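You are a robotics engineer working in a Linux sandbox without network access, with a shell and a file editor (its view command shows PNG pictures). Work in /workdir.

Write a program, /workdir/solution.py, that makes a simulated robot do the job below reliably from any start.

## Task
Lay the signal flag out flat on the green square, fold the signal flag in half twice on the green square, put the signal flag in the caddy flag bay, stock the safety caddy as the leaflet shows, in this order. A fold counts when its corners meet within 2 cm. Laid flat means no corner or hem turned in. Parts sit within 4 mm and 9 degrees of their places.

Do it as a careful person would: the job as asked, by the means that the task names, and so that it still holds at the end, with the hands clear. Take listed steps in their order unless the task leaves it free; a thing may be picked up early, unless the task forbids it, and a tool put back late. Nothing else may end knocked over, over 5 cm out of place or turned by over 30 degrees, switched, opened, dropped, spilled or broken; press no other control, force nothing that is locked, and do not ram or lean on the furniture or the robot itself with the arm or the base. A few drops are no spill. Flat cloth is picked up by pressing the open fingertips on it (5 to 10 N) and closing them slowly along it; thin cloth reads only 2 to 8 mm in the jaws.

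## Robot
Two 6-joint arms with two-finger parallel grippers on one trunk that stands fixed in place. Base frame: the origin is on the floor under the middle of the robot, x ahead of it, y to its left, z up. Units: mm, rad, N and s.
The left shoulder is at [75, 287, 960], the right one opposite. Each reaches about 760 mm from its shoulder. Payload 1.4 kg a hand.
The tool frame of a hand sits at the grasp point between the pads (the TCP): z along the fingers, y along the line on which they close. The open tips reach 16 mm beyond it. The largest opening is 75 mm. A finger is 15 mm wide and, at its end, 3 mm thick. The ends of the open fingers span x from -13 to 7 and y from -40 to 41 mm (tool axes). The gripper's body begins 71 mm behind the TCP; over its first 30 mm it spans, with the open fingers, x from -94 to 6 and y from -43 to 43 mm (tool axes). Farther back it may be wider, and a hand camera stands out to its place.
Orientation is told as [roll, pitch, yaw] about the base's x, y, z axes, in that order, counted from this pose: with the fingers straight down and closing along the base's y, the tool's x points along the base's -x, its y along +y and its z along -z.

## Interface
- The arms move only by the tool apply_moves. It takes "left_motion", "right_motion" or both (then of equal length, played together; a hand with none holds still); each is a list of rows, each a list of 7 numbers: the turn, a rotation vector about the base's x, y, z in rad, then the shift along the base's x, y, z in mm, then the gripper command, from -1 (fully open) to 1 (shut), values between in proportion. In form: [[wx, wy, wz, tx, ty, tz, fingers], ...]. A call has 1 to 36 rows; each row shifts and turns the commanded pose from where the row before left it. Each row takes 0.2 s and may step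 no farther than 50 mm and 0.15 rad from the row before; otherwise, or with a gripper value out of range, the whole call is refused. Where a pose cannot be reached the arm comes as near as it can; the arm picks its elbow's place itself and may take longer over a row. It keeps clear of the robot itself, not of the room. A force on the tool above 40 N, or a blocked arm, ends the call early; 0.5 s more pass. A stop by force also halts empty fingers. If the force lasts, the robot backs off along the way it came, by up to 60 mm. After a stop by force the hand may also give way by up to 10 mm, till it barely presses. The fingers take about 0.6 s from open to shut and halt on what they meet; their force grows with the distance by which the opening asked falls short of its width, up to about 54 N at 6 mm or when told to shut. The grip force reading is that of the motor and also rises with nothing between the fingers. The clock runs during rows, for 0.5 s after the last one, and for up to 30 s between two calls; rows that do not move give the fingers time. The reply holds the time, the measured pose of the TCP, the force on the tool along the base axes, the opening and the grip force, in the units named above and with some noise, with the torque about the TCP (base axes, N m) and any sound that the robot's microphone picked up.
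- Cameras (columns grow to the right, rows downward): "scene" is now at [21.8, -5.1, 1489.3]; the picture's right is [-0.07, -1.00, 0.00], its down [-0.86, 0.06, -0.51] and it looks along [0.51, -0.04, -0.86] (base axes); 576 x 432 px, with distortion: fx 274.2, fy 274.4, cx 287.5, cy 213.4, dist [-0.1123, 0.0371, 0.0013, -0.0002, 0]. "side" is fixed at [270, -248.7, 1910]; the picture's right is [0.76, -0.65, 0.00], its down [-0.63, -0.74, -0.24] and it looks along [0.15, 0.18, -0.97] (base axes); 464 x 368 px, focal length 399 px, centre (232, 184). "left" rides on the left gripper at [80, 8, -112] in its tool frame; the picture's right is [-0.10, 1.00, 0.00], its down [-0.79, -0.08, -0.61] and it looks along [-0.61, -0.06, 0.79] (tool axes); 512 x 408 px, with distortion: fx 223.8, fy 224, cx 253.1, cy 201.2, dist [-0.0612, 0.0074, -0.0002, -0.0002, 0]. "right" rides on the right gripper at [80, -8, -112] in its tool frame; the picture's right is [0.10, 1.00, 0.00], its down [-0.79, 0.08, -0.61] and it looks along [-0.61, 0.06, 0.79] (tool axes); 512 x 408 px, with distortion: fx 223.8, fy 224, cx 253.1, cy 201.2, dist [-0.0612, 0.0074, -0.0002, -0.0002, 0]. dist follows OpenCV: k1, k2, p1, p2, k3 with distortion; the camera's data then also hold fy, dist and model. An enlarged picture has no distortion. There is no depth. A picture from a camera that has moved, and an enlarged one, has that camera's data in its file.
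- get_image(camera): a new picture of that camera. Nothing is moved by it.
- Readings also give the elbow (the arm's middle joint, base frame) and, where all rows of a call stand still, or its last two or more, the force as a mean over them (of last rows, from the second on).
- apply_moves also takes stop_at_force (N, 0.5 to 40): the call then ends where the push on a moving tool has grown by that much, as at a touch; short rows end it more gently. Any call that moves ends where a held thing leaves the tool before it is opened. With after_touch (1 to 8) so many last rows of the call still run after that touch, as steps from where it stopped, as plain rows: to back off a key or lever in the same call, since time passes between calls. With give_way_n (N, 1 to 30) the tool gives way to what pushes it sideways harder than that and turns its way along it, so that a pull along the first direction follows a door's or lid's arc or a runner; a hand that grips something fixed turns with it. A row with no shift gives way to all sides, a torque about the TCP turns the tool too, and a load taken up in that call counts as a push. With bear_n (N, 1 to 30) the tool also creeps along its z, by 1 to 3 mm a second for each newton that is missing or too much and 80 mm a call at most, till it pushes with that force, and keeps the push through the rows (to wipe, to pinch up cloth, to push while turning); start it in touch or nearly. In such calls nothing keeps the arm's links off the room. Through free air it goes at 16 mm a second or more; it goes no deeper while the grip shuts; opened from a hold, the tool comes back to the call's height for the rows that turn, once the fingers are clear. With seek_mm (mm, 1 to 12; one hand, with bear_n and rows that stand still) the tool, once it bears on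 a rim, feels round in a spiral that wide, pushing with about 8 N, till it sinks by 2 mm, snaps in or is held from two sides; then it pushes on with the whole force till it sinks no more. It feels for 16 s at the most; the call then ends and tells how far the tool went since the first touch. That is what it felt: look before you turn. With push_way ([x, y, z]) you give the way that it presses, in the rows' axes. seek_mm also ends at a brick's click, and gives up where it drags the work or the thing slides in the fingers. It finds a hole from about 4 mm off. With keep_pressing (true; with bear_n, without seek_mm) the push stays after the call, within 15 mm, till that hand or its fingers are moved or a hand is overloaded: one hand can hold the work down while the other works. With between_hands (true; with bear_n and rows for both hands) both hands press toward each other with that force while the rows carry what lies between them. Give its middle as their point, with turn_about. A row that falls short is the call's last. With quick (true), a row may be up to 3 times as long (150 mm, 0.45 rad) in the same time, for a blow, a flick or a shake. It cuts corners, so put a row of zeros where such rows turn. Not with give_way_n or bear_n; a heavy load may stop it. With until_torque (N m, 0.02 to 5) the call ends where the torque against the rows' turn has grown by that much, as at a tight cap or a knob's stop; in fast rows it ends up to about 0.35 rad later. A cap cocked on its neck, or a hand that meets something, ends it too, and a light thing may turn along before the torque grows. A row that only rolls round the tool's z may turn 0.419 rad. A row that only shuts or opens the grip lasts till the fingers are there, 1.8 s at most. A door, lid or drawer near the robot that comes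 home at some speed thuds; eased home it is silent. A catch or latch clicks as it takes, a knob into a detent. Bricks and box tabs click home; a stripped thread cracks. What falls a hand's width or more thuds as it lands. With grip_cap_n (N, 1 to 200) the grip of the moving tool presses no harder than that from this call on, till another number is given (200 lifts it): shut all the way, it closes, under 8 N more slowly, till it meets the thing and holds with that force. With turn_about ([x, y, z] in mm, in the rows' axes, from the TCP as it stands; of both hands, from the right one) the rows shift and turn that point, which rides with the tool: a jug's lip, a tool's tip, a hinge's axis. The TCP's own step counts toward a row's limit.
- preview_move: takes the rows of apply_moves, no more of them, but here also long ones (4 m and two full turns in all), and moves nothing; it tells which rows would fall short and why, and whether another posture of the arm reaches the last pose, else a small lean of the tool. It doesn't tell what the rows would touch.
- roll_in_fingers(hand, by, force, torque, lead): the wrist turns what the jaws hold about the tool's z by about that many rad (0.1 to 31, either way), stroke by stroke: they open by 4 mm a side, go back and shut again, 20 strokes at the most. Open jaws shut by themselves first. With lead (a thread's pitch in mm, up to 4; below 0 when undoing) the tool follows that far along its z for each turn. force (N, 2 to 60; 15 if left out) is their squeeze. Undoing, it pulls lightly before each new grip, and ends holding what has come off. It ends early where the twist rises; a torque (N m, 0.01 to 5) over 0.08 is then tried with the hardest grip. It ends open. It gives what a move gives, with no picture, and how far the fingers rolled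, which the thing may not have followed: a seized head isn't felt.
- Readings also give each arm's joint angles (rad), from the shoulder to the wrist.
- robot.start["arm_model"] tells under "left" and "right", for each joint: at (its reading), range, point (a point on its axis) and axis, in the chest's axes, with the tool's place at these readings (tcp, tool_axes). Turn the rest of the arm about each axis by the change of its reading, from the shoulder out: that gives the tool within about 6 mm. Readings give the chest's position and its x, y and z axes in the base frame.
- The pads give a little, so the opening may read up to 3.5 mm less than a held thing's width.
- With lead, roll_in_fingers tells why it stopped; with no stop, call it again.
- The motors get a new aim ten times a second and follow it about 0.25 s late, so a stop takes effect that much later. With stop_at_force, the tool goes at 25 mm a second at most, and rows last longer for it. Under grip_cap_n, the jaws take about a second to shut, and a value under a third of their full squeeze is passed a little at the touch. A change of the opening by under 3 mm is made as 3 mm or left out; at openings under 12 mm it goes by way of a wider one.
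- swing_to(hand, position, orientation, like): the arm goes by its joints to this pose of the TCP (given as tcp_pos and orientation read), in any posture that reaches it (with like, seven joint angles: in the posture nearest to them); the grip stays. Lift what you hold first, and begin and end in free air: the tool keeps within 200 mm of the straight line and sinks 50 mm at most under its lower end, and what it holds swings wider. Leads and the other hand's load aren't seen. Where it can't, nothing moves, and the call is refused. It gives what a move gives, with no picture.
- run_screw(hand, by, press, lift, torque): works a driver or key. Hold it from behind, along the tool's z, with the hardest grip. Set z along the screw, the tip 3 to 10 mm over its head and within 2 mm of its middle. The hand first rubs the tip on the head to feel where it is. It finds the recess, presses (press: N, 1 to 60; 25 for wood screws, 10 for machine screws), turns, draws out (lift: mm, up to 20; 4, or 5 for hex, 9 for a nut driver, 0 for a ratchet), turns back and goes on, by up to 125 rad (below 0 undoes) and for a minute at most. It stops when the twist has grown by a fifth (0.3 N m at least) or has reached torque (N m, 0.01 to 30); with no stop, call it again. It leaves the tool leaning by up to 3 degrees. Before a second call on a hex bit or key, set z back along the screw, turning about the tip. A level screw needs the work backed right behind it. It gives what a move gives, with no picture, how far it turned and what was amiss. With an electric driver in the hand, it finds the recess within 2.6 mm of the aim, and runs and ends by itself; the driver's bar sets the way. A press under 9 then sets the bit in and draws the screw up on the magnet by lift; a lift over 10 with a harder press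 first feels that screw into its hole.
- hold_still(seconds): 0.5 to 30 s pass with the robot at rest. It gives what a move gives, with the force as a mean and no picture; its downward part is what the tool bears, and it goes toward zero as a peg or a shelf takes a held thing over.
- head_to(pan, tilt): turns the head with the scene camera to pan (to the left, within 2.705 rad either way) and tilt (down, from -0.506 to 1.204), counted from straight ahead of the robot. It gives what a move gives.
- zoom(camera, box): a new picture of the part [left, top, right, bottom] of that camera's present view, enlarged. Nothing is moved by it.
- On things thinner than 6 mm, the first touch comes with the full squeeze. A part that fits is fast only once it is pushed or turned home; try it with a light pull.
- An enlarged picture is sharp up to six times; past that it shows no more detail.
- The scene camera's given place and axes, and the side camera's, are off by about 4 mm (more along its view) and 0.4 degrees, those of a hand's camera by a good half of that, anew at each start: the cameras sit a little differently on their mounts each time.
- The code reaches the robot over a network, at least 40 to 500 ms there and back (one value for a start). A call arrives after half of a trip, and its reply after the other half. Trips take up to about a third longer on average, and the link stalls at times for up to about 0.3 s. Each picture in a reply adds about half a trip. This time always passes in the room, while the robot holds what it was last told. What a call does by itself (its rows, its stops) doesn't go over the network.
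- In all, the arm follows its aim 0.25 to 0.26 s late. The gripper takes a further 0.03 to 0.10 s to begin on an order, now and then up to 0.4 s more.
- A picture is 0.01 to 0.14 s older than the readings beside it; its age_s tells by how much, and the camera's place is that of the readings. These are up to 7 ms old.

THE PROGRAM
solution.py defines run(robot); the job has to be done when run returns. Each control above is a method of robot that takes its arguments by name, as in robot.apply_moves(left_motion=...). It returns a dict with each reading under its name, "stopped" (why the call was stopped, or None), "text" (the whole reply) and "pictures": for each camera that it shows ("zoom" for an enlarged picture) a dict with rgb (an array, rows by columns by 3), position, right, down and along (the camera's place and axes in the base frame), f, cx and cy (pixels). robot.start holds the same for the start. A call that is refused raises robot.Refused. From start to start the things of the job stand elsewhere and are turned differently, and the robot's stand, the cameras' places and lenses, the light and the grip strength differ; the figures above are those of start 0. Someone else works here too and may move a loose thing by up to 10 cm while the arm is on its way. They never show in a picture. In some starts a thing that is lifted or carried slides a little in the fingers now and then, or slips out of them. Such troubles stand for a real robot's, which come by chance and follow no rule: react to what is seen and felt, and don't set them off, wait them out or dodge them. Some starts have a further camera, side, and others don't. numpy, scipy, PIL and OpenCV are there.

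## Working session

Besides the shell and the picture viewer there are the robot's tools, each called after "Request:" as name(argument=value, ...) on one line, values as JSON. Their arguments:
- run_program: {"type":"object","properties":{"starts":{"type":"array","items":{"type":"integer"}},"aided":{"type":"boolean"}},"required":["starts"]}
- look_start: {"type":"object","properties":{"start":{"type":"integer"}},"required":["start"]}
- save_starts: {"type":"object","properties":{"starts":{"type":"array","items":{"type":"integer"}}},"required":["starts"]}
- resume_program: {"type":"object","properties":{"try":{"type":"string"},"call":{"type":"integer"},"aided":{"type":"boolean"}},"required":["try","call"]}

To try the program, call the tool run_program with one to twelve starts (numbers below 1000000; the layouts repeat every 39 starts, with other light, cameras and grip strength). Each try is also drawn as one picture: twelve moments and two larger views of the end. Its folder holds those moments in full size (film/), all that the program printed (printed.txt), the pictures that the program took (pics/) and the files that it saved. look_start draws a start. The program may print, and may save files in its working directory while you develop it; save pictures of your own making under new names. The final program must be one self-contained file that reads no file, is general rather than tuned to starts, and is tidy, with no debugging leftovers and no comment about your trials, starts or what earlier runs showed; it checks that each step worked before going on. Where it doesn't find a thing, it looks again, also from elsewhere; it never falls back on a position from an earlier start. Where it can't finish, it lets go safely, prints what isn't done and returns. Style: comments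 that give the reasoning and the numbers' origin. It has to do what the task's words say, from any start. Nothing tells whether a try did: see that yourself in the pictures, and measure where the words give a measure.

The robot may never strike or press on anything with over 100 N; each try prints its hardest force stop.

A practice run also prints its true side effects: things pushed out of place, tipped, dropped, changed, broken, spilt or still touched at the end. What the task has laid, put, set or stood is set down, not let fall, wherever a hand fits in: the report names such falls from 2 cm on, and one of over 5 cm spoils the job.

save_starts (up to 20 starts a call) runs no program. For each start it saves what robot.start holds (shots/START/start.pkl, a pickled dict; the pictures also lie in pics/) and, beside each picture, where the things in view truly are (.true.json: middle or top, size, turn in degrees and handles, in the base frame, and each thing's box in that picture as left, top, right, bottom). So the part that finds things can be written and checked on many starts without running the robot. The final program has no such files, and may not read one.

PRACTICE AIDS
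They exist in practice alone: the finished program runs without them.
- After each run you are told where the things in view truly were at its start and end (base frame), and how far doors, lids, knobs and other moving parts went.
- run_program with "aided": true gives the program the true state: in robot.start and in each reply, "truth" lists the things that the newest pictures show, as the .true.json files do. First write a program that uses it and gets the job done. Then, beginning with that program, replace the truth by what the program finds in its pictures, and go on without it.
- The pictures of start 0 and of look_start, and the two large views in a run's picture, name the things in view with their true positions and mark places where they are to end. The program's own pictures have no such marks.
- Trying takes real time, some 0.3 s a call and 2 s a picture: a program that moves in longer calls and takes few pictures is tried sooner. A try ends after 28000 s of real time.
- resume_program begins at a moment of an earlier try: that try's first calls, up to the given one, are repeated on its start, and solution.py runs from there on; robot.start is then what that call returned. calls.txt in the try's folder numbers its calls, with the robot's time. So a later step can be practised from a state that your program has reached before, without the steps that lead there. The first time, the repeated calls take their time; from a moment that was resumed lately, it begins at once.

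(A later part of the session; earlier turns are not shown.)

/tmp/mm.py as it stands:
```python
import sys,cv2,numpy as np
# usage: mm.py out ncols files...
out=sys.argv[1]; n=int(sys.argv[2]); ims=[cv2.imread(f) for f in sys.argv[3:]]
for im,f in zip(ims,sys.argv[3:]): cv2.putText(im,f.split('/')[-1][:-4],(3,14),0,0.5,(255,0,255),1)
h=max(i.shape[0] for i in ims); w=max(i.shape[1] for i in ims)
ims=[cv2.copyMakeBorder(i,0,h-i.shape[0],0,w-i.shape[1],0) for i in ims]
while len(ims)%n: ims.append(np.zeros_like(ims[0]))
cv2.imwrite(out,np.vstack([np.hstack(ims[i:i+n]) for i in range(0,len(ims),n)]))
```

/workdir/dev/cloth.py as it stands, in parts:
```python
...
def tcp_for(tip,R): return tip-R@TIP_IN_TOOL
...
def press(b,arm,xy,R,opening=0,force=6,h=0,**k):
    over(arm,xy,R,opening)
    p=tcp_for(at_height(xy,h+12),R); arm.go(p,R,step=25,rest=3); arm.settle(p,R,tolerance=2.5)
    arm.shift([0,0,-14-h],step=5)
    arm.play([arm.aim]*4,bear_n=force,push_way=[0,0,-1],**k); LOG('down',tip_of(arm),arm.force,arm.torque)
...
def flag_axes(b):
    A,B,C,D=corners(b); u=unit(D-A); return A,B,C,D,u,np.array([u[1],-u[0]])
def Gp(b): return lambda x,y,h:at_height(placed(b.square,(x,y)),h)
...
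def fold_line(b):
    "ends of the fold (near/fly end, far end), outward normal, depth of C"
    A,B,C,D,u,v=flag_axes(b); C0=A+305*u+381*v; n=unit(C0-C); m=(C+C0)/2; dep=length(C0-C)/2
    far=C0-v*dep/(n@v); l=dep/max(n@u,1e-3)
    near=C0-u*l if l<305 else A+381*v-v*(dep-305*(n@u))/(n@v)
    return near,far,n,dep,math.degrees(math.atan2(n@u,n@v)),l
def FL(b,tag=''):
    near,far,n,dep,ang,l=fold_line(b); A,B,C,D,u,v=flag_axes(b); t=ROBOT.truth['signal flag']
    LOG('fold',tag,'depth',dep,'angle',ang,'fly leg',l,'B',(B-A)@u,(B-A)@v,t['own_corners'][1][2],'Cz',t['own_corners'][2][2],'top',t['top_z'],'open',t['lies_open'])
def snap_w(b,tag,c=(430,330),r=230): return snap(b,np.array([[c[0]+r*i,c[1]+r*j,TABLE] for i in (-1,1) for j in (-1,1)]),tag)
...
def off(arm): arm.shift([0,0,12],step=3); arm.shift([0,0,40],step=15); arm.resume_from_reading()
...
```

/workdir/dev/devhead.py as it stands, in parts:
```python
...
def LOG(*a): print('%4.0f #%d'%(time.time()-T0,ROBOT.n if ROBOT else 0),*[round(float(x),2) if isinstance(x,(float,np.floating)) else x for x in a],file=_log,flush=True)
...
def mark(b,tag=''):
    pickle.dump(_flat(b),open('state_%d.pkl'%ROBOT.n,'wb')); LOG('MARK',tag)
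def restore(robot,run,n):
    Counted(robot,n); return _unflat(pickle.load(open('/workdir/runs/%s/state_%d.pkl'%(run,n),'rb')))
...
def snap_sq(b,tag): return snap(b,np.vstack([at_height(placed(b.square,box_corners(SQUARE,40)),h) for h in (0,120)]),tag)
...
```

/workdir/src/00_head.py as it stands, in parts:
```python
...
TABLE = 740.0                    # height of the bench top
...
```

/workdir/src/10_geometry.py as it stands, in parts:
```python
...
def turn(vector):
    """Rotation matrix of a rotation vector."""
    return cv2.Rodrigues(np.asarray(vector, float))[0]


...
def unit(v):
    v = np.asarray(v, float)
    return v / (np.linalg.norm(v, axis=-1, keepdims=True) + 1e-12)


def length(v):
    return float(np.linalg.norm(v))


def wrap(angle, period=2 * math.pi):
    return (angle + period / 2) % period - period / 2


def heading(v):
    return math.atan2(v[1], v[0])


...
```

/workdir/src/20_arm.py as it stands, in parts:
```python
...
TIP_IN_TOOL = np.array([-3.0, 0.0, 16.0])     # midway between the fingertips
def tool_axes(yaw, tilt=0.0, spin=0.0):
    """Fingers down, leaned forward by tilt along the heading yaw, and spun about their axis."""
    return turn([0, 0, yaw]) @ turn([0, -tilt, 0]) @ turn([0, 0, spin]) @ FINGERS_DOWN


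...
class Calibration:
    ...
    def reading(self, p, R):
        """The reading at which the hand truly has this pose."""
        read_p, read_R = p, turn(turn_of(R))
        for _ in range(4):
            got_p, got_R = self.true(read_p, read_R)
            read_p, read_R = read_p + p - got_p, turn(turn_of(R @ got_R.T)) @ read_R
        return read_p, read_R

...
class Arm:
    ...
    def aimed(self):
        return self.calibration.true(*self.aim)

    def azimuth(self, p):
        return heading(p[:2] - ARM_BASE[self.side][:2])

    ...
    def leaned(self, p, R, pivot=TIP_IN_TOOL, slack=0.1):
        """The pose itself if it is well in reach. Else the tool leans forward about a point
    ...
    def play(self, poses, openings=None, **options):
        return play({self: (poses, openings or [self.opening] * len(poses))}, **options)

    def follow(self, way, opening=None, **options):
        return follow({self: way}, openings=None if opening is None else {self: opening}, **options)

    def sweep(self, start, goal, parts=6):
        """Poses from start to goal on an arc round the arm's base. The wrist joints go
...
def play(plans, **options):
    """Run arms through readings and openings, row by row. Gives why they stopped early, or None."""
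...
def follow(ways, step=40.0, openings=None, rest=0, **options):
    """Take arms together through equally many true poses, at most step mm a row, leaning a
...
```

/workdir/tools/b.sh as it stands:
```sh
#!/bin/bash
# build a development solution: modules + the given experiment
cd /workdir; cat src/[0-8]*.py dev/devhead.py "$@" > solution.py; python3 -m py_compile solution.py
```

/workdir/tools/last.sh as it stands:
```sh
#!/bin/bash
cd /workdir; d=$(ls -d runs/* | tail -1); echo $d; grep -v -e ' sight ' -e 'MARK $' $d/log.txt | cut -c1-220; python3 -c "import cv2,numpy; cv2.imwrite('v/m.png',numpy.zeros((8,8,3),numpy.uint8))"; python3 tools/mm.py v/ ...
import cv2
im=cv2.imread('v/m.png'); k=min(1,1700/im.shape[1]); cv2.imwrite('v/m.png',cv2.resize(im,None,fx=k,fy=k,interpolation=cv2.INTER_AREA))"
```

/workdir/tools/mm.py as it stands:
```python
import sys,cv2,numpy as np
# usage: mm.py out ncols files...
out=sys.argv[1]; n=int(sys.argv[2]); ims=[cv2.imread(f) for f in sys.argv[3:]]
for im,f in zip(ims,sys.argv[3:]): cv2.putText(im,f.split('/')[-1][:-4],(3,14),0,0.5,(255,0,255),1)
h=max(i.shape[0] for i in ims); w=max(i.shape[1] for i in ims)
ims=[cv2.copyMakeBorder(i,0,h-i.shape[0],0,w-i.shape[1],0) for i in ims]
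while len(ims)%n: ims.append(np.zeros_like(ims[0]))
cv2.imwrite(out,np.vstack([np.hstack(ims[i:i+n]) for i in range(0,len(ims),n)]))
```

View /workdir/v/m.png

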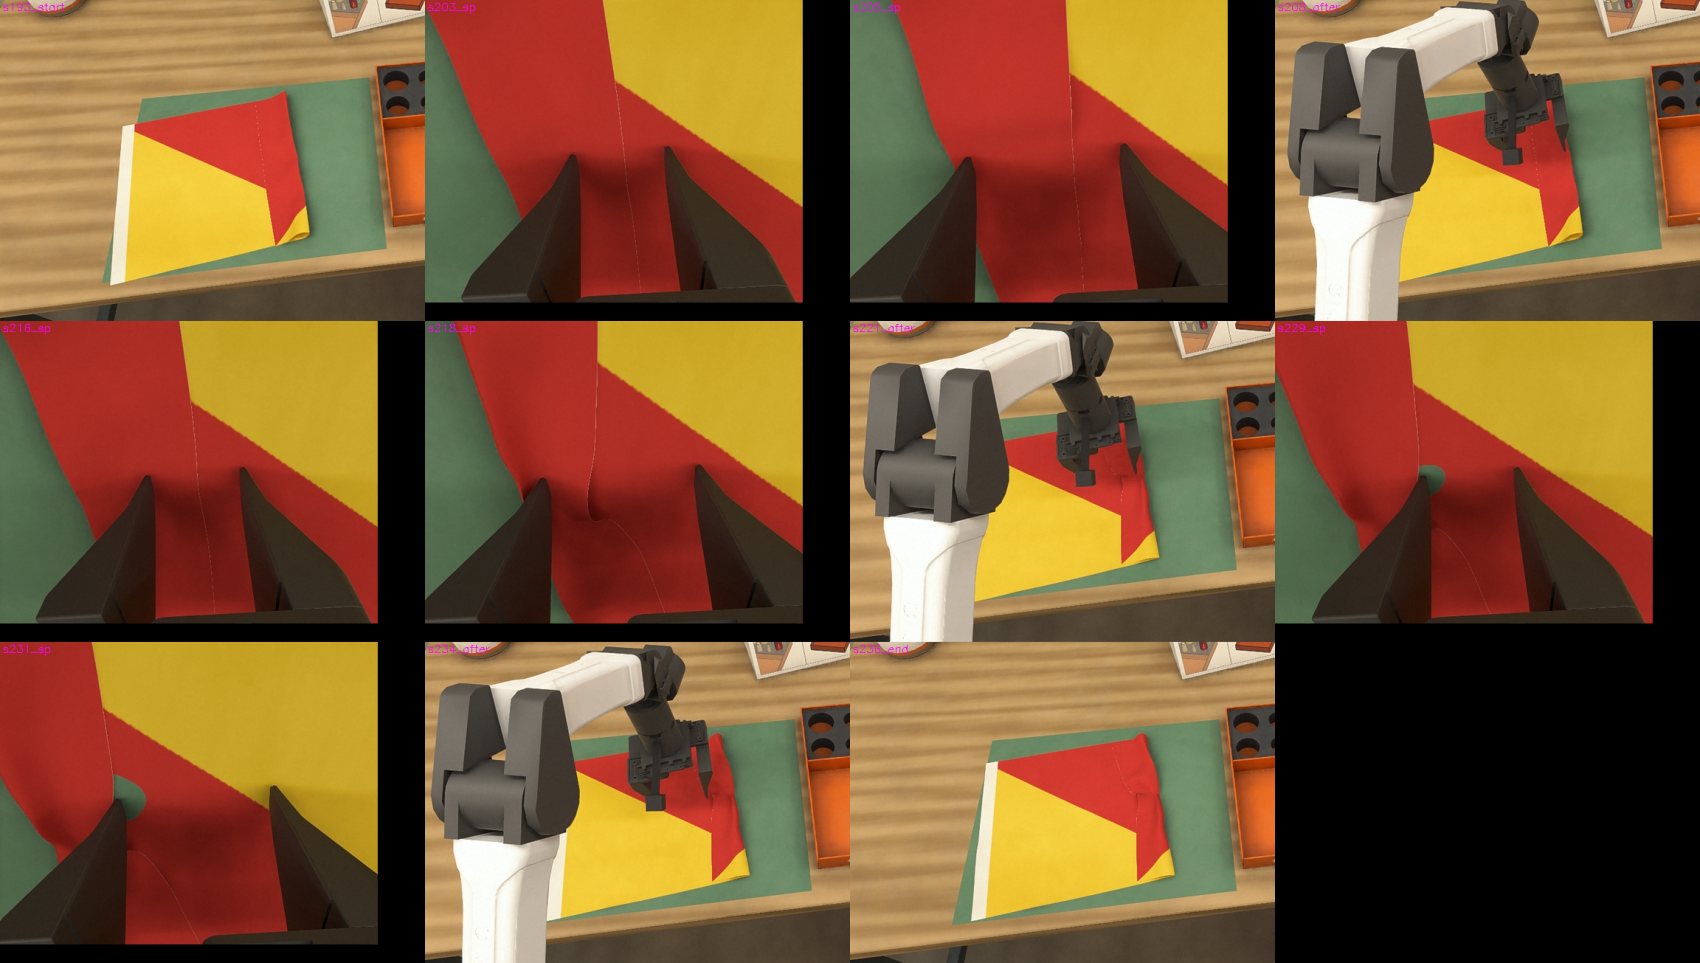

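```bash
cd /workdir; cat >> dev/cloth.py <<'E'
def mass(b):
    "centre of friction and mean radius, with the flap mirrored"
    A,B,C,D,u,v=flag_axes(b); g=np.array([A+i*u+j*v for i in np.linspace(8,297,19) for j in np.linspace(8,373,24)])
    C0=A+305*u+381*v
    if length(C0-C)>50:
        n=unit(C0-C); s=np.maximum((g-(C+C0)/2)@n,0); g=g-2*s[:,None]*n
    c=g.mean(0); return c,np.linalg.norm(g-c,axis=1).mean()
def rot2(a): return turn([0,0,a])[:2,:2]
def tow(b,arm,d,ang,ahead=50,force=3,step=3,parts=1,tag=None,at=None,lift=True):
    c,r=mass(b); d=np.array(d,float); ang=ang if abs(ang)>1e-3 else 1e-3
    P=c+d/2+rot2(math.pi/2)@d/2/math.tan(ang/2); rho=length(P-c); t=rot2(-ang/2)@unit(d)
    a=c-unit(P-c)*r*r/rho+ahead*t if at is None else at
    way=lambda k:P+rot2(ang*k)@(a-P)
    az=np.mean([arm.azimuth(way(k)) for k in (0,.5,1)]); R0=tool_axes(az-ang/2)
    LOG('tow',c,r,'contact',a-c,'from',a,'via',way(.5),'to',way(1))
    pose=lambda k,z:arm.leaned(tcp_for(np.r_[way(k),z],turn([0,0,ang*k])@R0),turn([0,0,ang*k])@R0,slack=.14)
    press(b,arm,a,pose(0,TABLE)[1],0,force)
    n=math.ceil(length(a-P)*abs(ang)/step/parts)
    for j in range(parts):
        z=(arm.aimed[0]+arm.aimed[1]@TIP_IN_TOOL)[2]
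        s=arm.play([arm.calibration.reading(*pose(k,z)) for k in (j+np.arange(1,n+1)/n)/parts],bear_n=force,push_way=[0,0,-1]); LOG('glide',arm.tip,arm.force,s)
        if tag: snap_w(b,tag+str(j))
    if lift: off(arm)
def aside(b,arm):
    p,R=arm.aimed; g=np.array([330.,640.,TABLE+200]) if arm.side=='left' else np.array([250.,-350.,TABLE+220])
    arm.follow([(np.r_[p[:2],max(p[2],TABLE+130)],R)]+arm.sweep((np.r_[p[:2],max(p[2],TABLE+130)],R),(g,tool_axes(arm.azimuth(g),.3)),parts=3),step=40)
E
cat > dev/e57.py <<'E'
def run(robot):
    b=restore(robot,'009_start0',38); L,R=b.left,b.right; G=Gp(b); snap_sq(b,'start'); xe=G(0,0,0)[0]-217
    c,r=mass(b); tow(b,L,np.array([xe+290,230])-c,0,tag='m'); mark(b,'moved')
    n=fold_line(b)[2]; tow(b,L,[-50,205],wrap(math.pi-heading(n)),parts=3,tag='r'); aside(b,L); snap_w(b,'turned',c=(480,380)); FL(b); LOG(math.degrees(heading(fold_line(b)[2]))); mark(b,'t')
E
tools/b.sh dev/cloth.py dev/e57.py
```

```text
(no output)
```

Request:
resume_program(try="009_start0", call=38, aided=true)

```text
start 0: the program ran to its end; ended at 144 s after 27 calls; force stops 0; side effects: none; picture: runs/069_start0/film.png
truly, at the start (base frame, mm): signal flag middle [485.0, 176.0, 743.0], its own corners [[326.0, 320.0, 740.0], [334.0, 25.0, 740.0], [550.0, 239.0, 741.0], [629.0, 351.0, 740.0]], 74% lying open; green square top [485.0, 215.0, 740.0], turned -90.0 degrees; caddy flag bay top [437.0, -135.0, 744.0], turned -90.0 degrees; signal horn middle [485.0, -342.0, 804.0], turned 43.0 degrees; flashlight middle [572.0, -547.0, 797.0], turned 57.0 degrees; spare plug tube middle [487.0, -420.0, 790.0], turned -137.0 degrees; shear pin tube middle [365.0, -455.0, 775.0], turned -53.0 degrees; large bung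 middle [425.0, -474.0, 782.0], turned 18.0 degrees; medium bung middle [553.0, -440.0, 776.0], turned -125.0 degrees; small bung middle [420.0, -359.0, 770.0], turned -109.0 degrees; patch tub middle [360.0, -324.0, 778.0], turned -177.0 degrees; safety caddy middle [500.0, -135.0, 760.0], turned -90.0 degrees
truly, at the end (base frame, mm): signal flag middle [497.0, 421.0, 743.0], its own corners [[689.0, 515.0, 740.0], [427.0, 618.0, 740.0], [529.0, 331.0, 741.0], [602.0, 222.0, 740.0]], 73% lying open; green square top [485.0, 215.0, 740.0], turned -90.0 degrees; caddy flag bay top [437.0, -135.0, 744.0], turned -90.0 degrees; signal horn middle [485.0, -342.0, 804.0], turned 43.0 degrees; flashlight middle [572.0, -547.0, 797.0], turned 57.0 degrees; spare plug tube middle [487.0, -420.0, 790.0], turned -137.0 degrees; shear pin tube middle [365.0, -455.0, 775.0], turned -53.0 degrees; large bung middle [425.0, -474.0, 782.0], turned 18.0 degrees; medium bung middle [553.0, -440.0, 776.0], turned -125.0 degrees; small bung middle [420.0, -359.0, 770.0], turned -109.0 degrees; patch tub middle [360.0, -324.0, 778.0], turned -177.0 degrees
```

```bash
cd /workdir; tools/last.sh 3
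```

```text
runs/069_start0
   1 #39 snap start [[326,320,740],[334,25,740],[550,239,741],[629,351,740]] 769.0 0.74
   1 #39 tow [479.16 174.64] 110.19 contact [39.78 30.29] from [518.95 204.93] via [555.06 232.62] to [591.16 260.33]
  10 #43 down [518.12 205.71 737.31] [-1.66  0.02  2.81] [ 0.   -0.02 -0.01]
  37 #44 glide [588.11 257.22 739.39] [-1.9  0.8  1.7] None
  39 #45 snap m0 [[392,375,740],[373,95,740],[616,278,741],[697,381,740]] 765.0 0.74
  45 #47 MARK moved
  45 #47 tow [532.4  219.14] 109.49 contact [-81.09 -66.24] from [451.31 152.9 ] via [353.88 335.66] to [444.68 521.81]
  53 #52 down [452.17 153.68 736.52] [-1.3   0.42  3.19] [-0.01 -0.04  0.01]
  93 #54 glide [365.07 258.75 736.54] [ 2.4 -1.9  6.1] None
  95 #55 snap r0 [[444,478,740],[270,258,740],[574,272,741],[699,311,740]] 767.0 0.73
 131 #57 glide [359.72 403.83 736.2 ] [-2.4 -2.2  4.4] None
 133 #58 snap r1 [[560,536,740],[289,464,741],[541,293,741],[665,250,740]] 768.0 0.73
 169 #60 glide [441.74 523.53 735.61] [-3.5 -2.4  3. ] None
 171 #61 snap r2 [[689,515,740],[428,618,741],[529,331,741],[602,222,740]] 768.0 0.73
 181 #65 snap turned [[689,515,740],[427,618,740],[529,331,741],[602,222,740]] 767.0 0.73
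 181 #65 fold  depth 146.03 angle 16.52 fly leg 513.41 B -24.16 280.48 740.0 Cz 741.0 top 767.0 open 0.73
 181 #65 -179.54
 181 #65 MARK t
```

View /workdir/v/m.png

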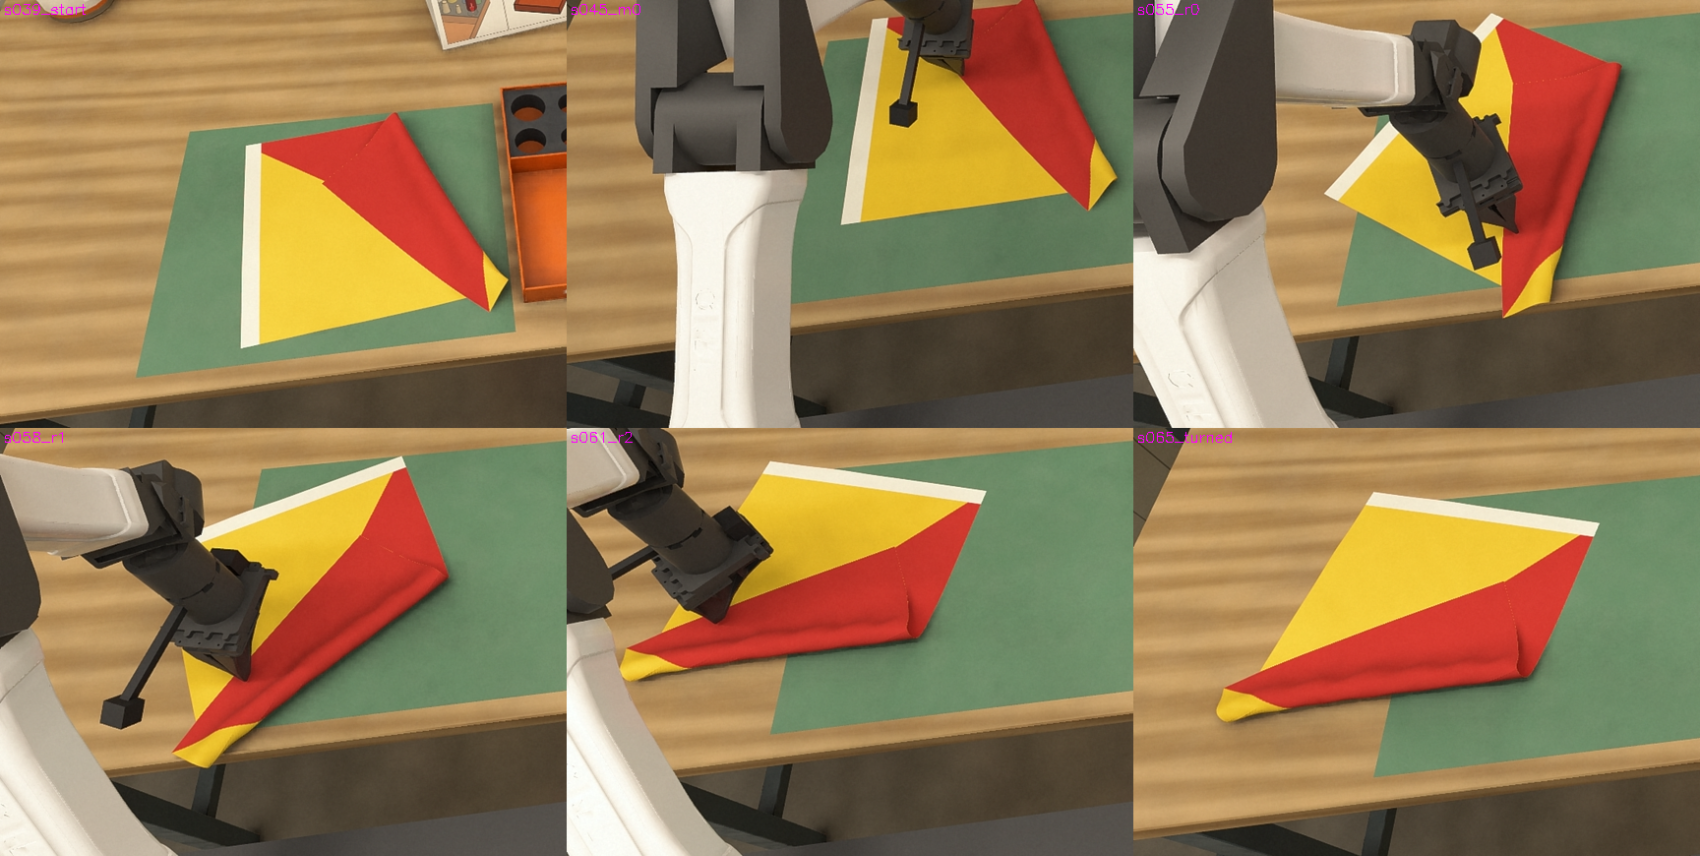

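```bash
cd /workdir; cat > dev/e58.py <<'E'
def run(robot):
    b=restore(robot,'069_start0',65); L,R=b.left,b.right; G=Gp(b); snap_w(b,'start'); xe=G(0,0,0)[0]-217
    c,r=mass(b); a=np.array([c[0]+70,c[1]-10]); R0=tool_axes(L.azimuth(a)+.15)
    pose=lambda x,z:L.leaned(tcp_for(np.r_[x,a[1],z],R0),R0,slack=.14)
    press(b,L,a,pose(a[0],TABLE)[1],0,3); x0=a[0]
    for j,x in enumerate((xe+165,xe+110,xe+75,xe+45,xe+20,xe+110,xe+200,xe+290,xe+350)):
        z=(L.aimed[0]+L.aimed[1]@TIP_IN_TOOL)[2]; n=math.ceil(abs(x-x0)/3)
        s=L.play([L.calibration.reading(*pose(q,z)) for q in np.linspace(x0,x,n+1)[1:]],bear_n=3.5,push_way=[0,0,-1]); x0=x; LOG('glide',L.tip,L.force,s)
        snap_w(b,'p%d'%j,c=(400,380)); mark(b)
    off(L); aside(b,L); snap_w(b,'end',c=(480,380)); mark(b,'e')
E
tools/b.sh dev/cloth.py dev/e58.py
```

```text
(no output)
```

Request:
resume_program(try="069_start0", call=65, aided=true)

```text
start 0: the program ran to its end; ended at 214 s after 29 calls; force stops 0; side effects: none; picture: runs/070_start0/film.png
truly, at the start (base frame, mm): signal flag middle [485.0, 176.0, 743.0], its own corners [[326.0, 320.0, 740.0], [334.0, 25.0, 740.0], [550.0, 239.0, 741.0], [629.0, 351.0, 740.0]], 74% lying open; green square top [485.0, 215.0, 740.0], turned -90.0 degrees; caddy flag bay top [437.0, -135.0, 744.0], turned -90.0 degrees; signal horn middle [485.0, -342.0, 804.0], turned 43.0 degrees; flashlight middle [572.0, -547.0, 797.0], turned 57.0 degrees; spare plug tube middle [487.0, -420.0, 790.0], turned -137.0 degrees; shear pin tube middle [365.0, -455.0, 775.0], turned -53.0 degrees; large bung middle [425.0, -474.0, 782.0], turned 18.0 degrees; medium bung middle [553.0, -440.0, 776.0], turned -125.0 degrees; small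 bung middle [420.0, -359.0, 770.0], turned -109.0 degrees; patch tub middle [360.0, -324.0, 778.0], turned -177.0 degrees; safety caddy middle [500.0, -135.0, 760.0], turned -90.0 degrees
truly, at the end (base frame, mm): signal flag middle [481.0, 403.0, 744.0], its own corners [[677.0, 530.0, 740.0], [300.0, 494.0, 740.0], [292.0, 344.0, 752.0], [591.0, 240.0, 740.0]], 68% lying open; green square top [485.0, 215.0, 740.0], turned -90.0 degrees; caddy flag bay top [437.0, -135.0, 744.0], turned -90.0 degrees; signal horn middle [485.0, -342.0, 804.0], turned 43.0 degrees; flashlight middle [572.0, -547.0, 797.0], turned 57.0 degrees; spare plug tube middle [487.0, -420.0, 790.0], turned -137.0 degrees; shear pin tube middle [365.0, -455.0, 775.0], turned -53.0 degrees; large bung middle [425.0, -474.0, 782.0], turned 18.0 degrees; medium bung middle [553.0, -440.0, 776.0], turned -125.0 degrees; small bung middle [420.0, -359.0, 770.0], turned -109.0 degrees; patch tub middle [360.0, -324.0, 778.0], turned -177.0 degrees
```

```bash
cd /workdir; tools/last.sh 4
```

```text
runs/070_start0
 161 #66 snap start [[689,515,740],[427,618,740],[529,331,741],[602,222,740]] 767.0 0.73
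 168 #71 down [556.11 415.57 737.55] [-1.29 -0.31  2.69] [ 0.    0.07 -0.04]
 198 #73 glide [429.36 412.3  736.21] [ 4.9 -0.1  5.1] None
 199 #74 snap p0 [[581,491,740],[338,631,740],[397,332,741],[455,215,740]] 766.0 0.73
 218 #75 glide [374.43 412.02 736.2 ] [ 3.6 -0.6  5.1] None
 220 #76 snap p1 [[535,468,743],[298,629,743],[342,329,742],[401,218,740]] 770.0 0.65
 233 #77 glide [340.22 411.62 735.92] [ 3.7 -0.8  6.2] None
 235 #78 snap p2 [[496,479,743],[274,642,621],[268,371,493],[375,219,740]] 768.0 0.5
 241 #79 glide [311.2  411.81 736.54] [4.  0.4 6.6] None
 242 #80 snap p3 [[463,487,742],[286,631,580],[269,358,466],[350,220,740]] 766.0 0.42
 248 #81 glide [285.55 412.79 736.63] [ 4.4 -0.4  6. ] None
 250 #82 snap p4 [[426,504,743],[278,594,523],[262,342,453],[328,224,740]] 760.0 0.36
 265 #83 glide [366.23 414.41 735.9 ] [-3.2 -0.2  3.4] None
 267 #84 snap p5 [[465,531,740],[258,522,552],[228,385,531],[384,239,740]] 758.0 0.49
 291 #85 glide [456.21 415.04 735.47] [-3.5 -0.7  4. ] None
 293 #86 snap p6 [[554,528,740],[248,515,644],[217,373,636],[456,243,740]] 760.0 0.6
 326 #87 glide [540.76 415.64 737.39] [-0.9  0.6  6.2] None
 328 #88 snap p7 [[620,528,740],[244,499,732],[232,351,752],[526,242,740]] 759.0 0.67
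 352 #89 glide [609.82 417.15 738.91] [-6.4  0.   5.6] None
 353 #90 snap p8 [[676,530,740],[299,494,740],[291,344,752],[584,243,740]] 762.0 0.67
 367 #94 snap end [[677,530,740],[300,494,740],[292,344,752],[591,240,740]] 759.0 0.68
 367 #94 MARK e
```

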